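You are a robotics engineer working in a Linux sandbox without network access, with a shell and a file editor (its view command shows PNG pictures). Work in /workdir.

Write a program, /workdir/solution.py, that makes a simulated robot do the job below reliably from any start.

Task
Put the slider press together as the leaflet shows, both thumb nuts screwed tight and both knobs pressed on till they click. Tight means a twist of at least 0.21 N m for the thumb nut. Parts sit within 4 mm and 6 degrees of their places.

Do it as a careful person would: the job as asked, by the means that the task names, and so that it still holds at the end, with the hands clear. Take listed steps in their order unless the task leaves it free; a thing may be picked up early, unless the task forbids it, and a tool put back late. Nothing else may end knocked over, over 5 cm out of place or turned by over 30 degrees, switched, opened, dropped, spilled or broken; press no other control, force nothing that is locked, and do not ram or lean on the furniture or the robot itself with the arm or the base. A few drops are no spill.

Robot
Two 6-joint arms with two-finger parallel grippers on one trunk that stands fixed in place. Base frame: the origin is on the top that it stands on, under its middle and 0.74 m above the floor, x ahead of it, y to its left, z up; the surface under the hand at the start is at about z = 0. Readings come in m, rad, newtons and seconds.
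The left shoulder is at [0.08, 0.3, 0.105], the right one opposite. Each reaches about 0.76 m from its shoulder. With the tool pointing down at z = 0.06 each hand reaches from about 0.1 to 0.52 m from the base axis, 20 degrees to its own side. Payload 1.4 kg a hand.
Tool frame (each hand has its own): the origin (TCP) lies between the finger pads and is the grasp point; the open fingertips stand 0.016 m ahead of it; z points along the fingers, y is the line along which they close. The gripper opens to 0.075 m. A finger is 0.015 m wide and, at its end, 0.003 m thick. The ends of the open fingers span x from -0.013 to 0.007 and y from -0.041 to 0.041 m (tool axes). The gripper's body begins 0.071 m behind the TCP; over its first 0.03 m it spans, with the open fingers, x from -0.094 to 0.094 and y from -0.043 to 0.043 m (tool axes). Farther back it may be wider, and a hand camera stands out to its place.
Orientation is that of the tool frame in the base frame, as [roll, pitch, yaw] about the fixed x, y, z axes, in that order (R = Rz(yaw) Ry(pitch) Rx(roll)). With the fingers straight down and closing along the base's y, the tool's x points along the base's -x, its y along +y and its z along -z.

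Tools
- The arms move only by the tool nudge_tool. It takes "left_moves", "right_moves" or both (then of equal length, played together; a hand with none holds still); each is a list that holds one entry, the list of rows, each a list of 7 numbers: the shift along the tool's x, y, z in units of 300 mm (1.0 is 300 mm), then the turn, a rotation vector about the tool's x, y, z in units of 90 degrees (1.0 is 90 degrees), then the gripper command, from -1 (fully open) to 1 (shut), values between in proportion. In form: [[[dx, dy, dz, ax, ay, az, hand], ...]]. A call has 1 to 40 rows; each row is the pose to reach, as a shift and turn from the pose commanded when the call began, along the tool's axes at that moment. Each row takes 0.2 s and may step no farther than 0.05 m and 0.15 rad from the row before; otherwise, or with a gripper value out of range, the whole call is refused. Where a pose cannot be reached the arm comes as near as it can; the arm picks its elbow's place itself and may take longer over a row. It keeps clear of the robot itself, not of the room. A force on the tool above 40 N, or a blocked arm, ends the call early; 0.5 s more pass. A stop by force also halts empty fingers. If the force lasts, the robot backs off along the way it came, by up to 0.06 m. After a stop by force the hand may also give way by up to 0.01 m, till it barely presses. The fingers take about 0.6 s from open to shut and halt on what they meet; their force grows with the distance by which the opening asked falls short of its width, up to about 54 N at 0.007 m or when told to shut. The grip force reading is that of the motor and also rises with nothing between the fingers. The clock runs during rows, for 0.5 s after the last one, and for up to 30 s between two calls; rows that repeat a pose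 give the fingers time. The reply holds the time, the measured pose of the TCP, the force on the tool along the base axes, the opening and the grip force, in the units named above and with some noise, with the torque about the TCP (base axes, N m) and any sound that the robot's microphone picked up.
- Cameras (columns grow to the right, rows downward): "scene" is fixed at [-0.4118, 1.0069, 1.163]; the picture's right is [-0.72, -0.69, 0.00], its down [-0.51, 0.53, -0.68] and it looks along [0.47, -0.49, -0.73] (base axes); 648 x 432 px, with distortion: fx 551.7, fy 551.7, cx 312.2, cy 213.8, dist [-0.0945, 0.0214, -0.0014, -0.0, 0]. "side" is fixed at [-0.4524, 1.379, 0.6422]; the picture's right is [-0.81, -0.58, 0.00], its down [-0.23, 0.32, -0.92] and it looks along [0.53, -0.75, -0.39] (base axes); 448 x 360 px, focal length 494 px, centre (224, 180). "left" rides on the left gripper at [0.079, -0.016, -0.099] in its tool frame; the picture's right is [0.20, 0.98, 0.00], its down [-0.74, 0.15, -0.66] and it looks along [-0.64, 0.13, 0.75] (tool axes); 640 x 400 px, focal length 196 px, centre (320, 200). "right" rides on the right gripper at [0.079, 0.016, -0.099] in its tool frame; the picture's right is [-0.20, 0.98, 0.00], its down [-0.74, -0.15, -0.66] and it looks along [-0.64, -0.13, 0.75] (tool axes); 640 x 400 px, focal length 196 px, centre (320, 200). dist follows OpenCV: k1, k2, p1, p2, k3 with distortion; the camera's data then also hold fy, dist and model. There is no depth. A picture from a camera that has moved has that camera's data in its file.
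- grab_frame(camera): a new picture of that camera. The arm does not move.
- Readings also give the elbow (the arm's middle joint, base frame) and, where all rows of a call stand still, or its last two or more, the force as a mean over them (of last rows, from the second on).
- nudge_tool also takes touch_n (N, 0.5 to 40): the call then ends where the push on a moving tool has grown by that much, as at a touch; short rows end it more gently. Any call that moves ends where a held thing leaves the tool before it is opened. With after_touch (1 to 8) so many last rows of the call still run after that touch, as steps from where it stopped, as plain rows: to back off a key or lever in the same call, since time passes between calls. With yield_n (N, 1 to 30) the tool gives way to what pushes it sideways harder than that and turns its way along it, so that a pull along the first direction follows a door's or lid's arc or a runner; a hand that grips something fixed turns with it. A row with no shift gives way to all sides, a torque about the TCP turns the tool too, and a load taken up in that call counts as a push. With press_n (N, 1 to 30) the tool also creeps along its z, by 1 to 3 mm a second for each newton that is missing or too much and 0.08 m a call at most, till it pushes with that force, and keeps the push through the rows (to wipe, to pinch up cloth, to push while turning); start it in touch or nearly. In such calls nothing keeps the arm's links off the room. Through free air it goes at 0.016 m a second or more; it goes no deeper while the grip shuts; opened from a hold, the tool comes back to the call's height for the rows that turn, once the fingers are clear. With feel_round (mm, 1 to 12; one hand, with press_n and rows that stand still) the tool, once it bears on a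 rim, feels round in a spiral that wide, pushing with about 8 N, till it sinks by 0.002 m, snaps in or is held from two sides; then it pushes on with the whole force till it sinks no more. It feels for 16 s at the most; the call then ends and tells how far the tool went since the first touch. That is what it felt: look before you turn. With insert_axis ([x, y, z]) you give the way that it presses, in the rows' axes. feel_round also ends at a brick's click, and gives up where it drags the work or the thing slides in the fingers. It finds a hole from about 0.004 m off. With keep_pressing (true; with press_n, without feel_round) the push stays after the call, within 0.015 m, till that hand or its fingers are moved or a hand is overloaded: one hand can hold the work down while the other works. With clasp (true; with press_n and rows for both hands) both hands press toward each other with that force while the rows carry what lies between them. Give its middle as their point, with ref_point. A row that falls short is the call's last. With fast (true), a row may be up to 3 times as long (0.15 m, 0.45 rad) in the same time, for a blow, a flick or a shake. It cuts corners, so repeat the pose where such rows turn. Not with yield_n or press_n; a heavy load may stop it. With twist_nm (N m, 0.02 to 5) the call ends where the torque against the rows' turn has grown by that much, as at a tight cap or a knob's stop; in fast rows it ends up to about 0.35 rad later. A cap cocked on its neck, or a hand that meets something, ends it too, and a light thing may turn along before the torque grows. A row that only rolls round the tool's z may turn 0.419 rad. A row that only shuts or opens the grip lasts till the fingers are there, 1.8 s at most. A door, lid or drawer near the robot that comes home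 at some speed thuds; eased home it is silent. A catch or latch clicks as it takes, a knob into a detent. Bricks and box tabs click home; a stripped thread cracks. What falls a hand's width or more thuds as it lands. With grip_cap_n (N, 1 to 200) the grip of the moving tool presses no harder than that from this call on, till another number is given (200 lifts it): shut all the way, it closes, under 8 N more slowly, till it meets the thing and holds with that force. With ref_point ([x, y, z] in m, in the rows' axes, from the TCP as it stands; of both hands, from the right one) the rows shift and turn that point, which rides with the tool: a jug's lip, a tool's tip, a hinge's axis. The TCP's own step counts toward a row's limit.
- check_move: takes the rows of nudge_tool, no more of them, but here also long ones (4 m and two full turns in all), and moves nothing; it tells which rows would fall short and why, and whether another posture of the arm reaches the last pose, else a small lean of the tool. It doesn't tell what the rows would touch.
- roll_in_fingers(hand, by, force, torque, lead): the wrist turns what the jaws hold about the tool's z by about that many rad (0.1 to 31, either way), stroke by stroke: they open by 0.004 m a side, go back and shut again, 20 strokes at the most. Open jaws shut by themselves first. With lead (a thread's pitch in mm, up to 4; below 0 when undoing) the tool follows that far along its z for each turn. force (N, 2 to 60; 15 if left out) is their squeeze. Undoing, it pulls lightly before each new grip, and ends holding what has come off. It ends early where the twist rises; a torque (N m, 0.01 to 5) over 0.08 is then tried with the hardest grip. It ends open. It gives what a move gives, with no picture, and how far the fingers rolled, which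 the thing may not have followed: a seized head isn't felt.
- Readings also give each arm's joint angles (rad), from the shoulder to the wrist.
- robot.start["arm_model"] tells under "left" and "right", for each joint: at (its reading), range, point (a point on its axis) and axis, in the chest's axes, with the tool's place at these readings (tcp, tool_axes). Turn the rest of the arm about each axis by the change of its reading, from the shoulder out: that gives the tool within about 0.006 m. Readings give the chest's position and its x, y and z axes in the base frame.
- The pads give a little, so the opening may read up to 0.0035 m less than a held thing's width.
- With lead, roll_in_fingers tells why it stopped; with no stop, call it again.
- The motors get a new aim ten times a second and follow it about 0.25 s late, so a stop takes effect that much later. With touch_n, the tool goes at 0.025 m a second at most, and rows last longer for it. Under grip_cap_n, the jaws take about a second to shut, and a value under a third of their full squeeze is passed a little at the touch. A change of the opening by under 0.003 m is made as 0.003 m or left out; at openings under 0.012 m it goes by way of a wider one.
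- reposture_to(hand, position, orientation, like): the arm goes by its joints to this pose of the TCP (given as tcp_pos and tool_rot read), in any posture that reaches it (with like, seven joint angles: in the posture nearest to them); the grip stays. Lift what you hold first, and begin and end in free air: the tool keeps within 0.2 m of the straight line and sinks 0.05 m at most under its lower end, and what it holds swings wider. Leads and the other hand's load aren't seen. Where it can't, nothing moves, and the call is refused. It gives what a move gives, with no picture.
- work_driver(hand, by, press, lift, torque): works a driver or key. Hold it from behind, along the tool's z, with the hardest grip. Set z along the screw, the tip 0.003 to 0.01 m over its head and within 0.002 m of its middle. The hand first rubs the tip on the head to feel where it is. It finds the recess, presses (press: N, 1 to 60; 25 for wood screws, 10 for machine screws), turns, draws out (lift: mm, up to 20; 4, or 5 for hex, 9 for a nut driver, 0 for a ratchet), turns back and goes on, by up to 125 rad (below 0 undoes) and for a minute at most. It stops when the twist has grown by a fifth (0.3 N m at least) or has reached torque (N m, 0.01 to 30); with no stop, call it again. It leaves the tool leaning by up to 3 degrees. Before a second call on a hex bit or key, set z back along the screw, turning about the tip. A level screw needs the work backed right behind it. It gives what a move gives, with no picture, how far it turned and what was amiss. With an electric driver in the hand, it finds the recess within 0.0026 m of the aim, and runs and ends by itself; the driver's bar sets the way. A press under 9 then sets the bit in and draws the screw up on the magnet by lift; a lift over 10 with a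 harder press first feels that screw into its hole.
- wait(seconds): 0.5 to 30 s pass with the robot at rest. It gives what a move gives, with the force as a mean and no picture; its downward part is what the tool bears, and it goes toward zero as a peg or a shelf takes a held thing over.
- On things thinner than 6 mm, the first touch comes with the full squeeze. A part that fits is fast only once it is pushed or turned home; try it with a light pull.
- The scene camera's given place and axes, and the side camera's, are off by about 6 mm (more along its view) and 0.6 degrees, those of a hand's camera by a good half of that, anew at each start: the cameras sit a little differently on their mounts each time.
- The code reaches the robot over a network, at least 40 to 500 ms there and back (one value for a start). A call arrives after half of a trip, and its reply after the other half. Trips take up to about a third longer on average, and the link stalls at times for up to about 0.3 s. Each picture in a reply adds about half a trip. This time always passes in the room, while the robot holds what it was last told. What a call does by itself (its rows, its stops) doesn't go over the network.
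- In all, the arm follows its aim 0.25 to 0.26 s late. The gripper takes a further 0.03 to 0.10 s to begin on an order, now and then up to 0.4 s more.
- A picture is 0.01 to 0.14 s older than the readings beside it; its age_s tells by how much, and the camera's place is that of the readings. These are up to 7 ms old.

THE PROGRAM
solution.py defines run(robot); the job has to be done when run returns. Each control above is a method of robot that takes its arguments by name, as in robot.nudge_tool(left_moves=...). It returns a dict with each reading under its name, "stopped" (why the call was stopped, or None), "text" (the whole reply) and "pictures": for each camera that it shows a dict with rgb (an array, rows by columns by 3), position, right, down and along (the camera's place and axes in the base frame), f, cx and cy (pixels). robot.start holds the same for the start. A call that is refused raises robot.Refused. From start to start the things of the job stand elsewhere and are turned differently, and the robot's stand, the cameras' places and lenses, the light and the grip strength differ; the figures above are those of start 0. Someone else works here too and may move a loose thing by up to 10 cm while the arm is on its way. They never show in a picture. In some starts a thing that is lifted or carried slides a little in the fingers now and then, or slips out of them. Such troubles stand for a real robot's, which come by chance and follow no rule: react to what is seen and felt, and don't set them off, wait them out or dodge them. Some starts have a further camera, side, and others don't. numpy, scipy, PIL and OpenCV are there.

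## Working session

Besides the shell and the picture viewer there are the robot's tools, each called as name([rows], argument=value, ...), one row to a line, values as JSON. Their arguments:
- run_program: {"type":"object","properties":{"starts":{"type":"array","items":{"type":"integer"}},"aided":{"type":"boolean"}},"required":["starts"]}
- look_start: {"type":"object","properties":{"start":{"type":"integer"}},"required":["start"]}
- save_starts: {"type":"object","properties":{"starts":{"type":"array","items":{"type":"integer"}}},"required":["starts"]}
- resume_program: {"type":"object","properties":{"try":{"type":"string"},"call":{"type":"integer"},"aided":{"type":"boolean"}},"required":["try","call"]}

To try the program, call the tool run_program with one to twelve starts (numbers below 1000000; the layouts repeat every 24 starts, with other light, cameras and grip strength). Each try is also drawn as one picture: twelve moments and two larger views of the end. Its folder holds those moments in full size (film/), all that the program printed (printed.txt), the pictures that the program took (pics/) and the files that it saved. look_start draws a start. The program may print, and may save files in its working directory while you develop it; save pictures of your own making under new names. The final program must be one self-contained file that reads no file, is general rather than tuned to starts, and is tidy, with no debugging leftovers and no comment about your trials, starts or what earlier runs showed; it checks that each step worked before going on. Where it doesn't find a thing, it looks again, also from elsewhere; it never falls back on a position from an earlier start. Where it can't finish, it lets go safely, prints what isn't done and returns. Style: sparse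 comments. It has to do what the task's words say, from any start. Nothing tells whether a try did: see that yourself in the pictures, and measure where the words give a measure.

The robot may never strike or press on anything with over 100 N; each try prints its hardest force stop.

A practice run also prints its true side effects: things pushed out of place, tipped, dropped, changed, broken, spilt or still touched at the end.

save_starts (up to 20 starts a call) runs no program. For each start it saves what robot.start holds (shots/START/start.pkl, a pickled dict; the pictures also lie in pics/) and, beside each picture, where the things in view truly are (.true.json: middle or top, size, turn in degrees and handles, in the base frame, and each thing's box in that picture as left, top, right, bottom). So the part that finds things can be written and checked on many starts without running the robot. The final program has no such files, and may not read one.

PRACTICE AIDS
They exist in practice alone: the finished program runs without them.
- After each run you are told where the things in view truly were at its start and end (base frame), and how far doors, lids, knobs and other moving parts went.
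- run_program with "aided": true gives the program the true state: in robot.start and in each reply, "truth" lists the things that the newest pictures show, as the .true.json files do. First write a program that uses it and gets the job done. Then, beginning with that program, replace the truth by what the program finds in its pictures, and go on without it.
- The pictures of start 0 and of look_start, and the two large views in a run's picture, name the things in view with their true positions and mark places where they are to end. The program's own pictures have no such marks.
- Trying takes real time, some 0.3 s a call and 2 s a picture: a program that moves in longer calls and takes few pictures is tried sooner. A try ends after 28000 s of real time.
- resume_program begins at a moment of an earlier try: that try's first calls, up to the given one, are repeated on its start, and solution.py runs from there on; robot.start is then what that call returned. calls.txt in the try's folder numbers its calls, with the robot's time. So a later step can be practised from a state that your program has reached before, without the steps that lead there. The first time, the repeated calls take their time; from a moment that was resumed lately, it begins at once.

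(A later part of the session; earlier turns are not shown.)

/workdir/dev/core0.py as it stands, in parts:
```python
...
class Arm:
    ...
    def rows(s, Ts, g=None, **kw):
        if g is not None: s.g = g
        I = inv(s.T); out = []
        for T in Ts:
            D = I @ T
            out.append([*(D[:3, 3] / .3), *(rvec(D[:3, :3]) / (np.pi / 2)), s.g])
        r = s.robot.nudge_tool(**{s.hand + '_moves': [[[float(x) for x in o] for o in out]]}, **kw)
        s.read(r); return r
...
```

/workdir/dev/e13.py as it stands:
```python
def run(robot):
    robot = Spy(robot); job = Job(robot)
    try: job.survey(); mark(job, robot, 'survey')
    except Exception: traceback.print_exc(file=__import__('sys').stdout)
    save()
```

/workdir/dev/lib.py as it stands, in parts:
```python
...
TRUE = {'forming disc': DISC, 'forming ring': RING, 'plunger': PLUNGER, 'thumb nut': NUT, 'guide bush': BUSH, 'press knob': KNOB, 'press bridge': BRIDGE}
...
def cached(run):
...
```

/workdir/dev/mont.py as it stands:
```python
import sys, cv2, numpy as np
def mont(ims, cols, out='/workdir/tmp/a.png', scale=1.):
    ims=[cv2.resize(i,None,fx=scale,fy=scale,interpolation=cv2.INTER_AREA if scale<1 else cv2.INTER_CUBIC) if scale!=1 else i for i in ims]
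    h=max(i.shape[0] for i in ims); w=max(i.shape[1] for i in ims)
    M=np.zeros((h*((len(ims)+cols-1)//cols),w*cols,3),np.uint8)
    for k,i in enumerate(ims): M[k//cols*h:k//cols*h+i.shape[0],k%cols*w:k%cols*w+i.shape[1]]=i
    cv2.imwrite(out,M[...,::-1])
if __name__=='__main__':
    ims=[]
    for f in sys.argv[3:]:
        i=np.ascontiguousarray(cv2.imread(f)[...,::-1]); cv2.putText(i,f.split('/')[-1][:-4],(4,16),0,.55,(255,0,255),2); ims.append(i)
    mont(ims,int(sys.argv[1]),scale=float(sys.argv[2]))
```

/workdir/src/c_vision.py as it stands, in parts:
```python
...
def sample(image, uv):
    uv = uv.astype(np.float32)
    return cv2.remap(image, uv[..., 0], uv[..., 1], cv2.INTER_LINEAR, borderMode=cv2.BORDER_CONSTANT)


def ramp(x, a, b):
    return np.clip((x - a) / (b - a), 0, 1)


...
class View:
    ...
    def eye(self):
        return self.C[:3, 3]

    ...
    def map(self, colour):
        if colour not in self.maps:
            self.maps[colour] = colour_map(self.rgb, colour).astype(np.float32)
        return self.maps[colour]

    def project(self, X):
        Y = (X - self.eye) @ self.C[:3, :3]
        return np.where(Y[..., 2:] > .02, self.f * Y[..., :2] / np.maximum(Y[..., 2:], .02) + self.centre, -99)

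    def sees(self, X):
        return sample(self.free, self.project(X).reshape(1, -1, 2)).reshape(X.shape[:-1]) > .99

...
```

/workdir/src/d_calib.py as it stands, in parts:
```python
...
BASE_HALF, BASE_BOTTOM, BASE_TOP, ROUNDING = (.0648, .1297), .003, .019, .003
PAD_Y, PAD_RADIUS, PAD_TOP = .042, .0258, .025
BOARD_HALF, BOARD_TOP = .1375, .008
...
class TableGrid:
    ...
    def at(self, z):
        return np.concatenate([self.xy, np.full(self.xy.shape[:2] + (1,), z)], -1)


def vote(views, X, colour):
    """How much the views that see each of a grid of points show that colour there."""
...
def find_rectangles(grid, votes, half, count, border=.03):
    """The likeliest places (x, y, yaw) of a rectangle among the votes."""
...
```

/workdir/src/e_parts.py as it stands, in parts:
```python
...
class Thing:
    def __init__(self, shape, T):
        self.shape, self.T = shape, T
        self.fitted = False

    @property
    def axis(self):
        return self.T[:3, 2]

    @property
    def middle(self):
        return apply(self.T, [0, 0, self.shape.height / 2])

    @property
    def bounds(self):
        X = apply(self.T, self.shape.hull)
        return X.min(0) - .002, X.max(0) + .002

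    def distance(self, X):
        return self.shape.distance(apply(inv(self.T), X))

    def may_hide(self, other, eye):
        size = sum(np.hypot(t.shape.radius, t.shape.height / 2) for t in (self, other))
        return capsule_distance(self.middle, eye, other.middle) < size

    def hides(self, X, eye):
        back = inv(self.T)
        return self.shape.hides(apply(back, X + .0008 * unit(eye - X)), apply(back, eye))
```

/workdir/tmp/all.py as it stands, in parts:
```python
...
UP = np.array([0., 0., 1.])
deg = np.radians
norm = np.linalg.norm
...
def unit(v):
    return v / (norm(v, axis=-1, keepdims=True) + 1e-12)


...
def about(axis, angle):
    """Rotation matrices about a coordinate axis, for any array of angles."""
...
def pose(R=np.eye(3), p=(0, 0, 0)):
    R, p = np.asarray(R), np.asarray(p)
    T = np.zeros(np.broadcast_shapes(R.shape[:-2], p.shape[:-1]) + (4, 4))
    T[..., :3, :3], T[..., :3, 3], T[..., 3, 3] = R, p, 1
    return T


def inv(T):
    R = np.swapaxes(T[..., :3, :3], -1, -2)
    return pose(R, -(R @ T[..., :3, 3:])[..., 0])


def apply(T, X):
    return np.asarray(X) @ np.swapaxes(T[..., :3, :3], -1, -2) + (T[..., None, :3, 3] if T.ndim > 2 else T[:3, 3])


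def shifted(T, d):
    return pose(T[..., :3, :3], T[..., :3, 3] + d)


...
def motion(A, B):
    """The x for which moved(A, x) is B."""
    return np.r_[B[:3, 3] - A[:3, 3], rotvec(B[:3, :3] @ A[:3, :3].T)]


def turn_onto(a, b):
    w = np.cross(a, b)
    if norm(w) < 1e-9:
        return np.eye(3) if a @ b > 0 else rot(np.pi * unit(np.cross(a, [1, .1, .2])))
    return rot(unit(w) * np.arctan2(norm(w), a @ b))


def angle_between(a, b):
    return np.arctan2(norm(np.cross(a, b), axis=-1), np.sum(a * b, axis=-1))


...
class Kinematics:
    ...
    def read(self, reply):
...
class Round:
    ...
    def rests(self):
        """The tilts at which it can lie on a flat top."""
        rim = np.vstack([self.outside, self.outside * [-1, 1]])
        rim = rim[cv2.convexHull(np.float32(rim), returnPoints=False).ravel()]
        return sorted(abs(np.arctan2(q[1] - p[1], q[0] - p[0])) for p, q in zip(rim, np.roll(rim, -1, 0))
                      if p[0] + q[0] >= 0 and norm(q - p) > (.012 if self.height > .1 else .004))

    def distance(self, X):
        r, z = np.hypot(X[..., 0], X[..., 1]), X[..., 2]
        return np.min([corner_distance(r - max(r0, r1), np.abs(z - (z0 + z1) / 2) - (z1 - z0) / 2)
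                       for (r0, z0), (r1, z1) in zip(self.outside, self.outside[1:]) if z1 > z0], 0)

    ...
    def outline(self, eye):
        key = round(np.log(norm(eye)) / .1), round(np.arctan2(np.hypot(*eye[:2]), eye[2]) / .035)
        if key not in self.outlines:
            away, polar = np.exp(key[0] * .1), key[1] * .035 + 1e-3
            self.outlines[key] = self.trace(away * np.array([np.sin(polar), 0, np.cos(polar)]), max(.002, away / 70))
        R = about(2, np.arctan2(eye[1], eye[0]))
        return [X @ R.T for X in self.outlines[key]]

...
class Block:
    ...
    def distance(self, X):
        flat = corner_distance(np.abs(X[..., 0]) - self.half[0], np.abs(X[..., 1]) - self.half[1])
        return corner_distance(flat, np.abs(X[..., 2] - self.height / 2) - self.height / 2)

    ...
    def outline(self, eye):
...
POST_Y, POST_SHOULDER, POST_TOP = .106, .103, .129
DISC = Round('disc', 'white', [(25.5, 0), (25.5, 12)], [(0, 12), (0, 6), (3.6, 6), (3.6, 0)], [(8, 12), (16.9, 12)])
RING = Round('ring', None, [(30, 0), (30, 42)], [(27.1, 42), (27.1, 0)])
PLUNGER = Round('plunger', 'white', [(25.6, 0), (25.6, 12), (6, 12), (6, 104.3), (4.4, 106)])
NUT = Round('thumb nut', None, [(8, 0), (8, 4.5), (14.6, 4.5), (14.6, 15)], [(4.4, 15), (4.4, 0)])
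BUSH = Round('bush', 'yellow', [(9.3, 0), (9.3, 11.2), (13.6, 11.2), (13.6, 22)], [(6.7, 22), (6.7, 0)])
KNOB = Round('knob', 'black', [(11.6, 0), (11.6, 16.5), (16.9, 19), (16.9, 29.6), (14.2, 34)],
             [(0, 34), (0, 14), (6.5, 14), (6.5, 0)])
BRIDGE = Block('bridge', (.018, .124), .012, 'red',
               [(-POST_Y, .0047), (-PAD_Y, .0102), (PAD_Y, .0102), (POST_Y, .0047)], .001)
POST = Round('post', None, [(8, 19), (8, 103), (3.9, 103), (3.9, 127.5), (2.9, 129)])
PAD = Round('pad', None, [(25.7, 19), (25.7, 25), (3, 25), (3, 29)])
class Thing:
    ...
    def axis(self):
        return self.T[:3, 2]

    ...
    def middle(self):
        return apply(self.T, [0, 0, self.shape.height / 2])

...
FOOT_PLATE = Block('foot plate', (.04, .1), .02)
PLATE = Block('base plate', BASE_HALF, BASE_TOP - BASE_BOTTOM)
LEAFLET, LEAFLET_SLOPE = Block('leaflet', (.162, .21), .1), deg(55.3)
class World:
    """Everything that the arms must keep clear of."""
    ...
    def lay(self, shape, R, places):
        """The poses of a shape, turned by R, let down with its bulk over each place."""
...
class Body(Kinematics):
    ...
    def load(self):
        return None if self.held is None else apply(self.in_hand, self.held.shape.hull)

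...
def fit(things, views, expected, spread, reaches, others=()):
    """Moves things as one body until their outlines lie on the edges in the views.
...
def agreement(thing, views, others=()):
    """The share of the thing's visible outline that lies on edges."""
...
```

View /workdir/tmp/a.png

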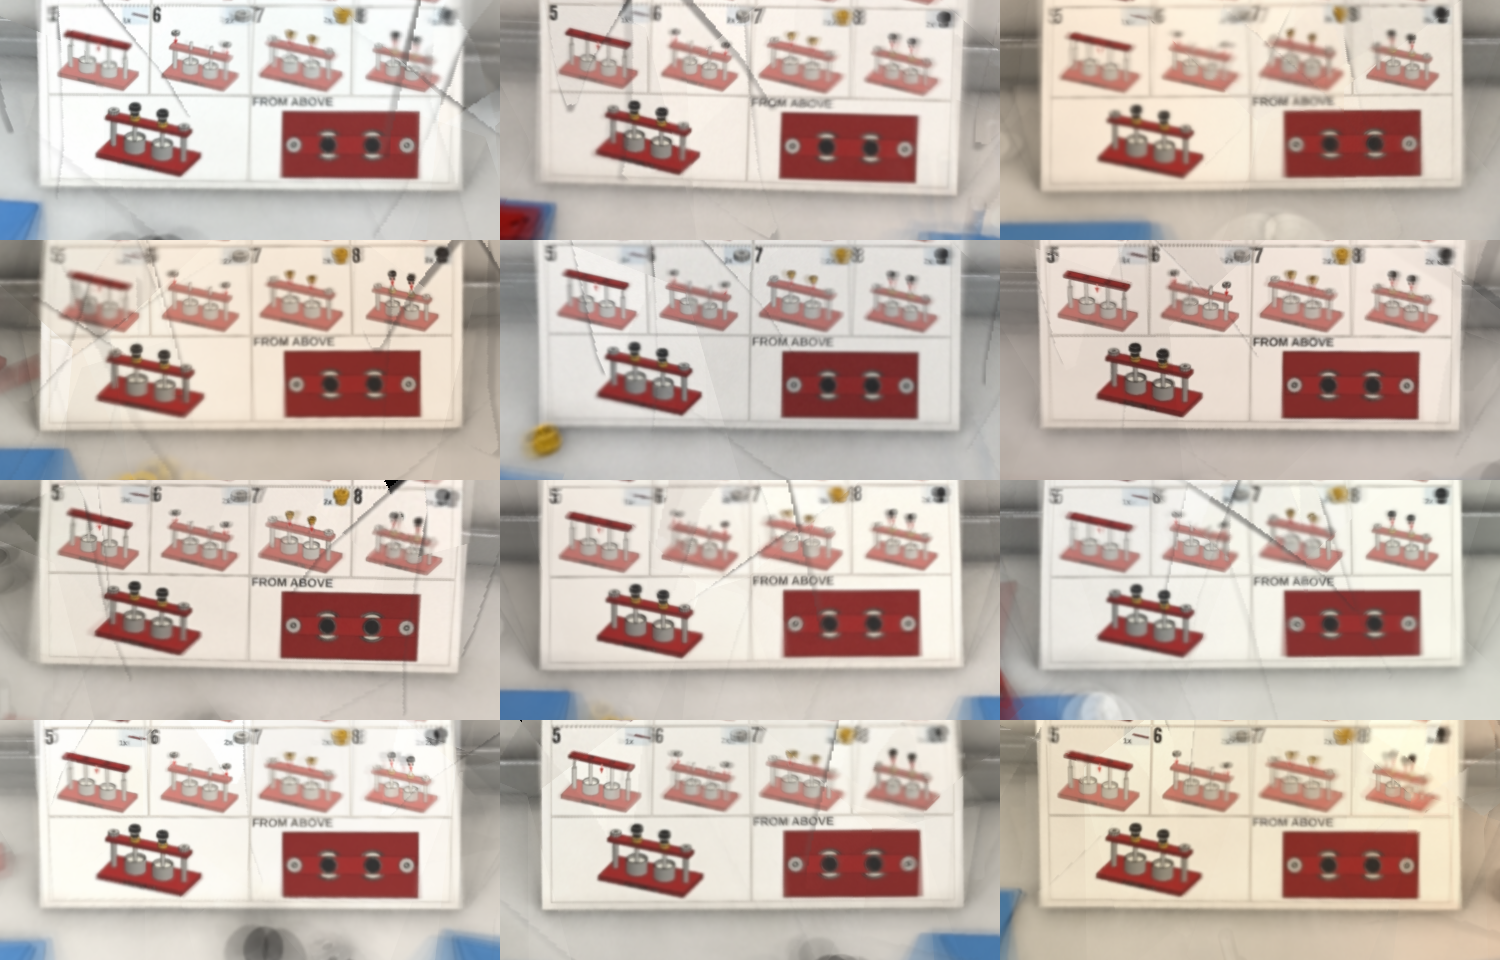

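```bash
cd /workdir; cat > src/i_find.py <<'E'


# ---------------------------------------------------------------- finding things

PANEL = Block('panel', (.0335, .069), .0002, 'red', rounding=0)
# The leaflet's red panel and its body, from the middle of its lower edge.
TO_PANEL = pose(about(1, -LEAFLET_SLOPE)) @ pose(p=[.0555, -.101, 0])
TO_BODY = pose(about(1, -LEAFLET_SLOPE)) @ pose(p=[.167, 0, -.099])
FOUND = .4


def find_leaflet(views):
    grid, best = TableGrid(.008), (.3, None)
    inner = [(x, y, 0) for x in (-.025, .025) for y in np.linspace(-.06, .06, 5)]
    outer = [(x, y, 0) for x in (-.044, .044) for y in (-.06, 0, .06)] + [(x, y, 0) for x in (-.025, .025) for y in (-.08, .08)]
    points = apply(TO_PANEL, inner + outer)
    votes = {z: vote(views, grid.at(z), 'red') for z in set(points[:, 2])}
    for yaw in deg(np.arange(-40, 41, 2)):
        cells = np.round(points @ about(2, yaw).T / grid.step).astype(int)
        seen = [np.roll(votes[z], (-i, -j), (0, 1)) for z, (i, j, _) in zip(points[:, 2], cells)]
        score = np.mean(seen[:len(inner)], 0) - np.mean(seen[len(inner):], 0)
        if score.max() > best[0]:
            best = score.max(), pose(about(2, yaw), grid.at(0)[np.unravel_index(score.argmax(), score.shape)])
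    if best[1] is not None:
        panel = Thing(PANEL, best[1] @ TO_PANEL)
        frame = fit([panel], best_views(views, panel.middle), best[1], [.005, .005, 1e-4, 1e-4, 1e-4, .05], (5, 3, 2))
        return Thing(LEAFLET, frame @ TO_BODY)


def best_views(views, spot, count=5):
    around = spot + .015 * np.vstack([np.eye(3), -np.eye(3)])
    return sorted((view for view in views if view.sees(around).mean() > .8 and norm(view.eye - spot) < .55),
                  key=lambda view: norm(view.eye - spot))[:count]


def busy_spots(views):
    """Places where the views agree on edges of several directions, the busiest first."""
    grid, total, weight = TableGrid(.003), 0, 0
    X = grid.at(.012)
    for view in views:
        uv = view.project(X)
        free = cv2.erode(sample(view.free, uv), np.ones((5, 5))) > .99
        a, b, c = gradients(sample(view.rgb, uv))
        a, b, c, share = (cv2.GaussianBlur(np.float32(t), (0, 0), 3.3) for t in (*(free / (a + c + 64) * [a, b, c]), free))
        least = ((a + c) / 2 - np.hypot((a - c) / 2, b)) / np.maximum(share, .1)
        w = ramp(share, .5, .9) * ramp(norm(X - view.eye, axis=-1), .6, .25) ** 2
        total, weight = total + w * np.log(least + .005), weight + w
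    busy = np.exp((total + .1 * np.log(.005)) / (weight + .1))
    X, busy = X[busy > .06], busy[busy > .06]
    while len(X):
        spot = X[busy.argmax()]
        yield spot
        far = norm(X - spot, axis=1) > .022
        X, busy = X[far], busy[far]


def gradients(image):
    x, y = cv2.Sobel(image, -1, 1, 0) / 8, cv2.Sobel(image, -1, 0, 1) / 8
    return (x * x).sum(-1), (x * y).sum(-1), (y * y).sum(-1)


class Patch:
    """A spot's surroundings in a view, at one scale, with the edges sorted by direction."""
    HALF, PIXEL, WAYS = 96, .00125, 8

    def __init__(self, view, spot):
        self.eye = view.eye
        self.R = turn_onto(UP, unit(spot - view.eye))
        self.f = norm(spot - view.eye) / self.PIXEL
        k = (np.arange(2 * self.HALF + 1) - self.HALF) / self.f
        uv = view.project(self.eye + np.stack([*np.meshgrid(k, k, indexing='xy'), np.ones((len(k),) * 2)], -1) @ self.R.T)
        self.free = cv2.erode(sample(view.free, uv), np.ones((5, 5)), borderValue=0) > .99
        a, b, c = gradients(sample(view.rgb, uv))
        strength, edges = ramp(np.sqrt(a + c), 1, 5) * self.free, []
        for way in np.arange(self.WAYS) * np.pi / self.WAYS:
            x, y = np.cos(way), np.sin(way)
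            edge = np.float32(strength * ((a * x * x + 2 * b * x * y + c * y * y) / (a + c + 1e-6)) ** 6)
            edges.append(cv2.GaussianBlur(edge, (0, 0), 1.2) - .8 * cv2.GaussianBlur(edge, (0, 0), 6))
        self.edges = np.array(edges)

    def match(self, shape, poses):
        """For poses that are turned alike: the edges along the outline, and its visible length."""
        T = poses[len(poses) // 2]
        X, m = shape.outline((self.eye - T[:3, 3]) @ T[:3, :3])
        X, m = (Y[::1 + len(Y) // 80] @ T[:3, :3].T @ self.R for Y in (X, m))
        Y = X + ((poses[:, :3, 3] - self.eye) @ self.R)[:, None]
        u, v = (np.clip(self.f * Y[..., k] / Y[..., 2] + self.HALF + .5, 0, 2 * self.HALF).astype(int) for k in (0, 1))
        way = np.round(np.arctan2(m[:, 1], m[:, 0]) / np.pi * self.WAYS).astype(int) % self.WAYS
        return np.array([self.edges[way, v, u].mean(1), self.free[v, u].mean(1)])


def attitudes(shape):
    """How a turned part may lie: on a flat top, or leaning on an edge."""
    step = .006 / np.hypot(shape.radius, shape.height / 2)
    lean = np.arange(step, max(.35, 2.2 * step), step)
    tilts = [*shape.rests(), *lean] + list(np.pi - lean) * (shape is not PLUNGER)
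    return [about(2, yaw) @ about(1, tilt) for tilt in tilts if shape is not RING or tilt < 2
            for yaw in np.linspace(0, 2 * np.pi, 1 + int(2 * np.pi * np.sin(tilt) / step), endpoint=False)]


def likeness(part, views, others):
    """How well a part's outline and colour show in the views."""
    X = apply(part.T, part.shape.bulk + .7 * (part.shape.hull - part.shape.bulk))
    shown = [(view, view.project(X[view.sees(X)])[None]) for view in views if view.sees(X).any()]
    if not shown:
        return 0.

    def share(colour):
        return np.concatenate([sample(view.map(colour), uv)[0] for view, uv in shown]).mean()

    colour = ramp(share(part.shape.colour), .1, .5) if part.shape.colour else ramp(share('yellow'), .5, .2)
    return colour * agreement(part, views, others)


def settle_fit(part, views, world, reaches):
    """Fits a loose part that rests on something; one that nearly stands on an end is taken to do so."""
    centre = pose(p=apply(part.T, part.shape.bulk))
    fit([part], views, centre, [.004, .004, .002, .15, .15, .15], reaches, world.things)
    for _ in range(2):
        flat = turn_onto(part.axis, UP * np.sign(part.axis[2])) @ part.T[:3, :3]
        trial = Thing(part.shape, world.lay(part.shape, flat, apply(part.T, part.shape.bulk))[0])
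        if abs(part.axis[2]) < .97 or not rests_flat(trial, world):
            break
        fit([trial], views, pose(p=trial.middle), [.003, .003, .0005, .005, .005, .1], (3, 2), world.things)
        if agreement(trial, views, world.things) > agreement(part, views, world.things) - .03:
            part.T = trial.T
        break


def rests_flat(part, world):
    X = apply(part.T, part.shape.hull)
    X = X[X[:, 2] < X[:, 2].min() + .001]
    X = X[world.floor(X) > X[:, 2] - .002]
    return len(X) > 2 and cv2.pointPolygonTest(cv2.convexHull(np.float32(X[:, :2])), part.middle[:2].tolist(), True) > 0


def identify(spot, shapes, views, world):
    """For each shape, its likeliest pose near a spot with its likeness."""
    views = best_views(views, spot)
    patches, found = [Patch(view, spot) for view in views[:4]], []
    k = np.linspace(-.015, .015, 11)
    places = spot + np.stack(np.meshgrid(k, k, [0]), -1).reshape(-1, 3)
    floor = np.unique(world.floor(spot + 4 * (places - spot)))
    for shape in shapes if patches else ():
        if shape.colour and vote(views, places[None], shape.colour).max() < .3:
            continue
        trials = []
        for R in attitudes(shape):
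            poses = world.lay(shape, R, places) if len(floor) > 1 else shifted(world.lay(shape, R, spot)[0], places - spot)
            edges, length = sum(patch.match(shape, poses) for patch in patches)
            score = edges / (length + .3)
            trials.append((score.max(), Thing(shape, poses[score.argmax()])))
        trials.sort(key=lambda trial: -trial[0])
        chosen = []
        for score, part in trials:
            if score > max(.1, .7 * trials[0][0]) and len(chosen) < 4 and all(part.axis @ c.axis < .9 for c in chosen):
                chosen.append(part)
        for part in chosen:
            settle_fit(part, views, world, (3, 2, 2))
        if chosen:
            found.append(max(((likeness(part, views, world.things), part) for part in chosen), key=lambda f: f[0]))
    return found


def find_bridge(views, world):
    grid, found = TableGrid(.005), [(0, None)]
    X = grid.at(.016)
    known = [thing for thing in world.things if thing.shape in (PLATE, LEAFLET)]
    votes = vote(views, X, 'red') * np.all([thing.distance(X) > .004 for thing in known], 0)
    for x, y, yaw in find_rectangles(grid, np.float32(votes), BRIDGE.half, 2, .015):
        near = best_views(views, np.array([x, y, .01]), 6)
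        for roll in (0, np.pi / 2):
            part = Thing(BRIDGE, world.lay(BRIDGE, about(2, yaw) @ about(1, roll), [x, y, 0])[0])
            fit([part], near, pose(about(2, yaw), part.middle), [.005, .008, .004, .05, .1, .05], (6, 4, 3, 2), world.things)
            found.append((likeness(part, near, world.things), part))
    return max(found, key=lambda f: f[0])


def overlap(a, b):
    return min(a.distance(apply(b.T, b.shape.hull)).min(), b.distance(apply(a.T, a.shape.hull)).min(),
               a.distance(apply(b.T, b.shape.bulk)) - .008) < -.004


def find_parts(wanted, views, world, near=None):
    """Adds to the world those of the wanted shapes that the views show; gives the ones still missing."""
    wanted, found = list(wanted), []

    def accept(least):
        for score, part in sorted(found, key=lambda f: -f[0]):
            if score > least and part.shape in wanted and not any(overlap(part, other) for other in world.parts):
                world.parts.append(part)
                wanted.remove(part.shape)

    if BRIDGE in wanted:
        found.append(find_bridge(views, world))
        accept(.3)
    for spot in busy_spots(views):
        shapes = [shape for shape in dict.fromkeys(wanted) if shape is not BRIDGE]
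        taken = any(thing.distance(spot + [[0, 0, 0], [0, 0, .012]]).min() < .003 for thing in world.things
                    if not isinstance(thing.shape, Block) or thing.shape in (LEAFLET, BRIDGE))
        if shapes and not taken and min(norm(spot - arm.foot[:3, 3]) for arm in world.arms) < .68:
            found += identify(spot, shapes, views, world)
    world.found = found
    accept(FOUND)
    return wanted
E
cat > dev/t_find.py <<'E'
from lib import *
def world_of(run):
    arms,marks,views,tr=cached(run); W=World(); W.arms=arms; W.fixed+=[Thing(FOOT_PLATE,a.foot) for a in arms]; base=marks[0].T
    W.press=[Thing(PLATE,shifted(base,BASE_BOTTOM*UP))]+[Thing(s,base@pose(p=[0,d*y,0])) for s,y in((POST,POST_Y),(PAD,PAD_Y)) for d in(-1,1)]
    W.fixed+=[Thing(Block('board',m.half,BOARD_TOP),m.T) for m in marks[1:]]
    L=find_leaflet(views); t=[t for t in tr if t['name']=='leaflet'][0]
    d=motion(pose(about(2,deg(t['yaw']+90)),[*t['c'][:2],0])@pose(p=[-.107,0,0]),L.T@inv(TO_BODY)); W.fixed.append(L)
    return W,views,tr,d
def one(run):
    t0=time.time(); W,views,tr,d=world_of(run); t1=time.time()
    miss=find_parts([BRIDGE]+[DISC,RING,PLUNGER,NUT,BUSH,KNOB]*2,views,W)
    out=f'{run[-2:]} leaf {(d[:2]*1e3).round()} {np.degrees(d[5]):.1f} t {t1-t0:.0f} {time.time()-t1:.0f} miss {[s.name for s in miss]}\n  '
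    for p in W.parts:
        t=min([t for t in tr if TRUE.get(t['name']) is p.shape],key=lambda t:norm(t['c']-p.middle)); sc=[s for s,q in W.found if q is p][0]; tilt=np.degrees(angle_between(p.axis,UP))
        out+=f"{p.shape.name[-4:]} {sc:.2f} {1e3*norm(t['c']-p.middle):.0f}"+(f" t{tilt:.0f}/{t['tilt']}" if tilt>1.5 or t['tilt'] else '')+'; '
    rej=sorted([(round(s,2),q.shape.name[-4:],any(overlap(q,p) and p.shape is not q.shape for p in W.parts),q.middle.round(2).tolist()) for s,q in W.found if q is not None and not any(overlap(q,p) and p.shape is q.shape for p in W.parts)],reverse=True)
    out+='\n  rej '+' '.join(f'{s} {n}' for s,n,o,c in [r for r in rej if r[2]][:3])+' | '+' '.join(f'{s} {n} {c}' for s,n,o,c in [r for r in rej if not r[2]][:2])
    pickle.dump(([(p.shape.name,p.T) for p in W.parts]),open(f'/workdir/tmp/parts_{run}.pkl','wb'))
    return out
if __name__=='__main__':
    import multiprocessing as mp
    cv2.setNumThreads(1)
    runs=[d.split('/')[-1] for d in sorted(glob.glob('/workdir/runs/021*'))]+['007_start20','011']
    if sys.argv[1:]: runs=[r for r in runs if r[-2:] in sys.argv[1:]]
    with mp.Pool(2) as P:
        for o in P.imap(one,runs): print(o,flush=True)
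E
cd dev; export OMP_NUM_THREADS=1 OPENBLAS_NUM_THREADS=1; time python3 t_find.py 48 50
```

```text
48 leaf [1. 1.] -0.6 t 0 225 miss ['knob']
  idge 0.81 3; ring 0.83 1252 t84/0; disc 0.83 759 t84/0; ring 0.81 157 t90/0; bush 0.77 2; nger 0.76 1 t16/16; disc 0.74 774 t84/0; bush 0.71 0;  nut 0.70 1; nger 0.65 1; knob 0.65 2 t2/0;  nut 0.62 2 t15/0; 
  rej 0.77 disc 0.7  nut 0.69 disc | 0.71 disc [0.24, 0.32, 0.01] 0.68 disc [0.24, 0.32, 0.01]
50 leaf [1. 4.] -2.3 t 0 220 miss []
  idge 0.70 2 t2/0;  nut 0.81 1 t3/0; nger 0.79 1; ring 0.78 1096 t84/0; bush 0.74 0; bush 0.74 1 t73/71; disc 0.72 389 t169/0; disc 0.71 1 t180/0;  nut 0.71 2; knob 0.66 3 t2/0; ring 0.63 0; knob 0.55 0 t125/122; nger 0.50 686; 
  rej 0.77 disc 0.77 disc 0.77 disc | 0.66 disc [0.03, -0.55, 0.03] 0.59 ring [0.03, -0.53, 0.03]
real	3m47.602s
user	7m26.692s
sys	0m0.269s
```

```bash
cd /workdir/dev; cat > ../tmp/p.py <<'E'
import sys; sys.path.insert(0,'/workdir/dev')
from t_find import *
import cProfile,pstats,itertools
cv2.setNumThreads(1)
W,views,tr,d=world_of('021_start48'); spots=list(busy_spots(views)); print(len(spots))
def go():
    for spot in spots[:6]: identify(spot,[DISC,RING,PLUNGER,NUT,BUSH,KNOB],views,W)
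cProfile.run('go()','/tmp/prof'); pstats.Stats('/tmp/prof').sort_stats('cumtime').print_stats(16)
print([len(attitudes(s)) for s in (DISC,RING,PLUNGER,NUT,BUSH,KNOB)])
print([ (t['name'][-4:],int(np.argmax([norm((s-t['c'])[:2])<.02 for s in spots]))) for t in tr if t['name'] in TRUE])
E
OMP_NUM_THREADS=1 python3 ../tmp/p.py | cut -c1-130 | grep -v '^$' | tail -22
```

```text
         7598573 function calls (7598478 primitive calls) in 13.407 seconds
   Ordered by: cumulative time
   List reduced from 231 to 16 due to restriction <16>
   ncalls  tottime  percall  cumtime  percall filename:lineno(function)
        1    0.000    0.000   13.407   13.407 {built-in method builtins.exec}
        1    0.000    0.000   13.407   13.407 <string>:1(<module>)
        1    0.001    0.001   13.407   13.407 /workdir/dev/../tmp/p.py:6(go)
        6    0.035    0.006   13.406    2.234 /workdir/tmp/all.py:1179(identify)
    23846    0.037    0.000    6.321    0.000 {built-in method builtins.sum}
    13190    0.014    0.000    6.228    0.000 /workdir/tmp/all.py:1192(<genexpr>)
    10552    1.771    0.000    6.213    0.001 /workdir/tmp/all.py:1123(match)
    12480    0.223    0.000    3.679    0.000 /workdir/tmp/all.py:643(outline)
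     2487    0.418    0.000    3.271    0.001 /workdir/tmp/all.py:651(trace)
     2723    0.189    0.000    3.038    0.001 /workdir/tmp/all.py:791(lay)
     2757    0.745    0.000    2.789    0.001 /workdir/tmp/all.py:782(floor)
       85    0.003    0.000    2.320    0.027 /workdir/tmp/all.py:1157(settle_fit)
      106    0.073    0.001    2.093    0.020 /workdir/tmp/all.py:1009(fit)
    14382    0.181    0.000    1.955    0.000 /workdir/tmp/all.py:432(circle_outline)
    13785    0.017    0.000    1.936    0.000 /workdir/tmp/all.py:736(distance)
     1928    0.054    0.000    1.907    0.001 /workdir/tmp/all.py:997(find_outline)
[70, 60, 101, 68, 77, 115]
[('idge', 356), ('disc', 331), ('ring', 144), ('nger', 12), ('bush', 2), ('disc', 163), ('ring', 165), ('nger', 8), ('bush', 0), (
```

```bash
cd /workdir; python3 - <<'E'
s=open('src/i_find.py').read()
a=s.index('def attitudes'); b=s.index('def find_bridge')
s=s[:a]+'''def attitudes(shape, standing):
    """How a turned part may lie: on an end, else on its side or leaning on an edge."""
    step = .006 / np.hypot(shape.radius, shape.height / 2)
    lean = np.arange(step, max(.35, 2.2 * step), step)
    tilts = [*shape.rests(), *lean] + list(np.pi - lean) * (shape is not PLUNGER)
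    tilts = [tilt for tilt in tilts if (shape is not RING or tilt < 2) and (np.sin(tilt) < .01 or not standing)]
    return [about(2, yaw) @ about(1, tilt) for tilt in tilts
            for yaw in np.linspace(0, 2 * np.pi, 1 + int(2 * np.pi * np.sin(tilt) / step), endpoint=False)]


def colour_share(part, views):
    X = apply(part.T, part.shape.bulk + .7 * (part.shape.hull - part.shape.bulk))
    maps = [sample(view.map(part.shape.colour or 'yellow'), view.project(X)[None])[0, view.sees(X)] for view in views]
    share = np.concatenate(maps + [[0]]).mean()
    return ramp(share, .1, .5) if part.shape.colour else ramp(share, .5, .2)


def rests_flat(part, world):
    X = apply(part.T, part.shape.hull)
    X = X[X[:, 2] < X[:, 2].min() + .001]
    X = X[world.floor(X) > X[:, 2] - .002]
    return len(X) > 2 and cv2.pointPolygonTest(cv2.convexHull(np.float32(X[:, :2])), part.middle[:2].tolist(), True) > 0


def fit_resting(part, views, world, reaches):
    """Fits a loose part; one that nearly stands on an end is taken to do so."""
    fit([part], views, pose(p=part.centre), [.004, .004, .002, .15, .15, .15], reaches, world.things)
    flat = turn_onto(part.axis, UP * np.sign(part.axis[2])) @ part.T[:3, :3]
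    trial = Thing(part.shape, world.lay(part.shape, flat, part.centre)[0])
    if abs(part.axis[2]) > .95 and rests_flat(trial, world):
        fit([trial], views, pose(p=trial.centre), [.003, .003, .0005, .005, .005, .1], (3, 2), world.things)
        if agreement(trial, views, world.things) > agreement(part, views, world.things) - .06:
            part.T = trial.T


def identify(spot, shapes, views, world, standing=False):
    """For each shape that may lie near the spot: its likeness and its likeliest pose."""
    views = best_views(views, spot)
    k = np.linspace(-.015, .015, 11)
    places = spot + np.stack(np.meshgrid(k, k, [0]), -1).reshape(-1, 3)
    shapes = [shape for shape in shapes if views and not (shape.colour and vote(views, places[None], shape.colour).max() < .3)]
    patches, found = [Patch(view, spot) for view in views[:4] if shapes], []

    def match(shape, poses):
        edges, length = sum(patch.match(shape, poses) for patch in patches)
        return edges / (length + .3)

    for shape in shapes:
        trials, chosen = [], []
        for R in attitudes(shape, standing):
            levels = np.ptp(world.floor(spot + (places[::12, None] - spot) + apply(pose(R), shape.hull[::3] - shape.bulk)))
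            poses = world.lay(shape, R, places) if levels else shifted(world.lay(shape, R, spot)[0], places - spot)
            score = match(shape, poses)
            trials.append((score.max(), Thing(shape, poses[score.argmax()])))
        trials.sort(key=lambda trial: -trial[0])
        for score, part in trials:
            if score > max(.08, .7 * trials[0][0]) and len(chosen) < 4 and all(part.axis @ c.axis < .9 for c in chosen):
                chosen.append(part)
                part.first = score
        for part in chosen:
            fit_resting(part, views, world, (3, 2, 2))
            part.feat = (match(shape, part.T[None])[0], agreement(part, views, world.things), colour_share(part, views), len(views), part.first)
            found.append((part.feat[0], part))
    return found


'''+s[b:]
s=s.replace("found.append((likeness(part, near, world.things), part))","found.append((agreement(part, near, world.things) * colour_share(part, near), part))")
open('src/i_find.py','w').write(s)
s=open('src/e_parts.py').read()
s=s.replace('''    @property
    def bounds''','''    @property
    def centre(self):
        return apply(self.T, self.shape.bulk)

    @property
    def bounds''')
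open('src/e_parts.py','w').write(s)
E
cat > dev/t_feat.py <<'E'
from t_find import *
def one(run):
    W,views,tr,d=world_of(run); t0=time.time(); rows=[]; n=0
    W.parts.append(find_bridge(views,W)[1])
    for spot in busy_spots(views):
        taken = any(thing.distance(spot + [[0, 0, 0], [0, 0, .012]]).min() < .003 for thing in W.things if not isinstance(thing.shape, Block) or thing.shape in (LEAFLET, BRIDGE))
        if taken or min(norm(spot - arm.foot[:3, 3]) for arm in W.arms) > .68: continue
        n+=1
        for s,p in identify(spot,[DISC,RING,PLUNGER,NUT,BUSH,KNOB],views,W,True):
            t=min([t for t in tr if t['name'] in TRUE],key=lambda t:norm((t['c']-p.middle)[:2])); dd=norm(t['c']-p.middle); tilt=np.degrees(angle_between(p.axis,UP))
            lab='true' if TRUE[t['name']] is p.shape and dd<.004 and abs(tilt-t['tilt'])<12 else 'pose' if TRUE[t['name']] is p.shape and dd<.02 else 'other' if dd<.06 else 'none'
            rows.append((run[-2:],p.shape.name,lab,*p.feat,p.middle,tilt,t['name'],tuple(t['centre']),t['tilt']))
    print(run,n,round(time.time()-t0),flush=True,end='; '); return rows
if __name__=='__main__':
    import multiprocessing as mp
    cv2.setNumThreads(1)
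    runs=[d.split('/')[-1] for d in sorted(glob.glob('/workdir/runs/021*'))][:8]
    with mp.Pool(2) as P: rows=sum(P.map(one,runs),[])
    pickle.dump(rows,open('/workdir/tmp/feat.pkl','wb'))
E
cat > tmp/f.py <<'E'
import pickle,numpy as np
np.set_printoptions(precision=2,suppress=True,linewidth=200)
R=pickle.load(open('/workdir/tmp/feat.pkl','rb'))
for name in('disc','ring','plunger','thumb nut','bush','knob'):
    best={}
    for r in R:
        if r[1]==name and r[2]=='true': best[r[0],r[11]]=max(best.get((r[0],r[11]),(0,)),r[3:8])
    a=np.array(sorted(best.values())); print(name,len(a),'true edge',a[:,0],'agree',a[:3,1],'col min',a[:,2].min().round(2),'first',a[:,4].min().round(2))
    for lab in('pose','other','none'):
        a=sorted([r for r in R if r[1]==name and r[2]==lab],key=lambda r:-r[3]*r[5])[:3]; print('   ',lab,'; '.join(f'{r[0]} {r[3]:.2f} {r[4]:.2f} v{r[6]} t{r[9]:.0f} '+(str(r[8][:2]) if lab=='none' else r[10][-4:]+f' {r[12]}') for r in a))
E
cd dev; OMP_NUM_THREADS=1 python3 t_feat.py; echo; python3 ../tmp/f.py
```

```text
021_start48 349 40; 021_start50 353 41; 021_start51 319 36; 021_start55 292 36; 021_start61 315 36; 021_start57 399 42; 021_start62 316 37; 021_start64 315 34; 
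disc 15 true edge [0.23 0.23 0.24 0.26 0.27 0.28 0.29 0.3  0.3  0.31 0.32 0.33 0.33 0.34 0.35] agree [0.57 0.46 0.46] col min 1.0 first 0.13
    pose 61 0.39 0.74 v5 t180 disc 0; 61 0.38 0.74 v5 t180 disc 0; 61 0.38 0.74 v5 t180 disc 0
    other 50 0.38 0.77 v5 t180 nger 0; 48 0.37 0.64 v5 t180 nger 0; 64 0.37 0.69 v5 t180 nger 0
    none 50 0.25 0.36 v4 t180 [0.37 0.33]; 50 0.18 0.22 v4 t0 [0.37 0.34]; 57 0.15 0.20 v3 t180 [0.35 0.34]
ring 16 true edge [0.31 0.33 0.34 0.34 0.35 0.35 0.36 0.36 0.36 0.36 0.36 0.36 0.37 0.37 0.38 0.4 ] agree [0.54 0.45 0.66] col min 1.0 first 0.23
    pose 57 0.30 0.47 v3 t7 ring 9; 48 0.28 0.36 v5 t0 ring 0; 57 0.28 0.47 v3 t10 ring 9
    other 55 0.21 0.22 v5 t0 disc 0; 55 0.20 0.18 v4 t0 disc 0; 55 0.18 0.19 v4 t0 disc 0
    none 51 0.14 0.23 v5 t1 [0.05 0.3 ]; 62 0.12 0.40 v2 t0 [0.18 0.95]; 55 0.11 0.16 v3 t0 [ 0.32 -0.25]
plunger 15 true edge [0.23 0.24 0.28 0.3  0.3  0.32 0.35 0.35 0.35 0.36 0.36 0.36 0.37 0.38 0.38] agree [0.52 0.4  0.58] col min 1.0 first 0.12
    pose 62 0.23 0.40 v5 t0 nger 0; 50 0.20 0.42 v5 t2 nger 11; 62 0.20 0.28 v5 t0 nger 0
    other 61 0.25 0.57 v5 t0 disc 0; 61 0.25 0.57 v5 t0 disc 0; 61 0.25 0.57 v5 t0 disc 0
    none 50 0.16 0.22 v4 t0 [0.37 0.34]; 55 0.10 0.29 v1 t0 [0.01 0.62]; 50 0.11 0.29 v5 t0 [ 0.33 -0.77]
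thumb nut 15 true edge [0.25 0.26 0.27 0.29 0.29 0.31 0.31 0.32 0.33 0.33 0.34 0.35 0.35 0.36 0.37] agree [0.71 0.67 0.74] col min 1.0 first 0.11
    pose 55 0.30 0.53 v5 t174  nut 0; 48 0.29 0.46 v5 t177  nut 0; 55 0.29 0.54 v5 t173  nut 0
    other 48 0.19 0.36 v5 t168 knob 180; 62 0.19 0.39 v5 t0 knob 0; 48 0.19 0.36 v5 t168 knob 180
    none 55 0.17 0.18 v1 t0 [0.   0.62]; 48 0.16 0.29 v5 t180 [ 0.34 -0.79]; 48 0.16 0.25 v4 t0 [ 0.23 -0.79]
bush 14 true edge [0.28 0.31 0.34 0.34 0.35 0.36 0.37 0.38 0.41 0.42 0.42 0.43 0.43 0.43] agree [0.53 0.59 0.69] col min 1.0 first 0.23
    pose 48 0.34 0.33 v5 t180 bush 0; 48 0.33 0.33 v4 t180 bush 0; 51 0.31 0.27 v5 t180 bush 0
    other 50 0.08 0.21 v3 t180 bush 71; 51 0.08 0.10 v5 t180 bush 71; 61 0.09 0.27 v3 t0 bush 0
    none 50 0.10 0.35 v2 t0 [ 0.47 -0.74]; 50 0.09 0.17 v4 t0 [ 0.65 -0.58]; 48 0.13 0.23 v3 t0 [ 0.47 -0.77]
knob 13 true edge [0.3  0.32 0.32 0.32 0.35 0.35 0.36 0.36 0.36 0.37 0.37 0.37 0.38] agree [0.5  0.46 0.57] col min 1.0 first 0.12
    pose 48 0.22 0.25 v5 t0 knob 0; 57 0.22 0.26 v5 t0 knob 0; 48 0.20 0.24 v5 t180 knob 180
    other 48 0.15 0.24 v5 t11 ring 0; 61 0.14 0.26 v5 t11 ring 0; 64 0.14 0.26 v5 t0 ring 0
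    none 57 0.15 0.35 v4 t180 [ 0.48 -0.75]; 57 0.14 0.35 v4 t180 [ 0.48 -0.75]; 48 0.14 0.29 v3 t180 [ 0.48 -0.8 ]
```

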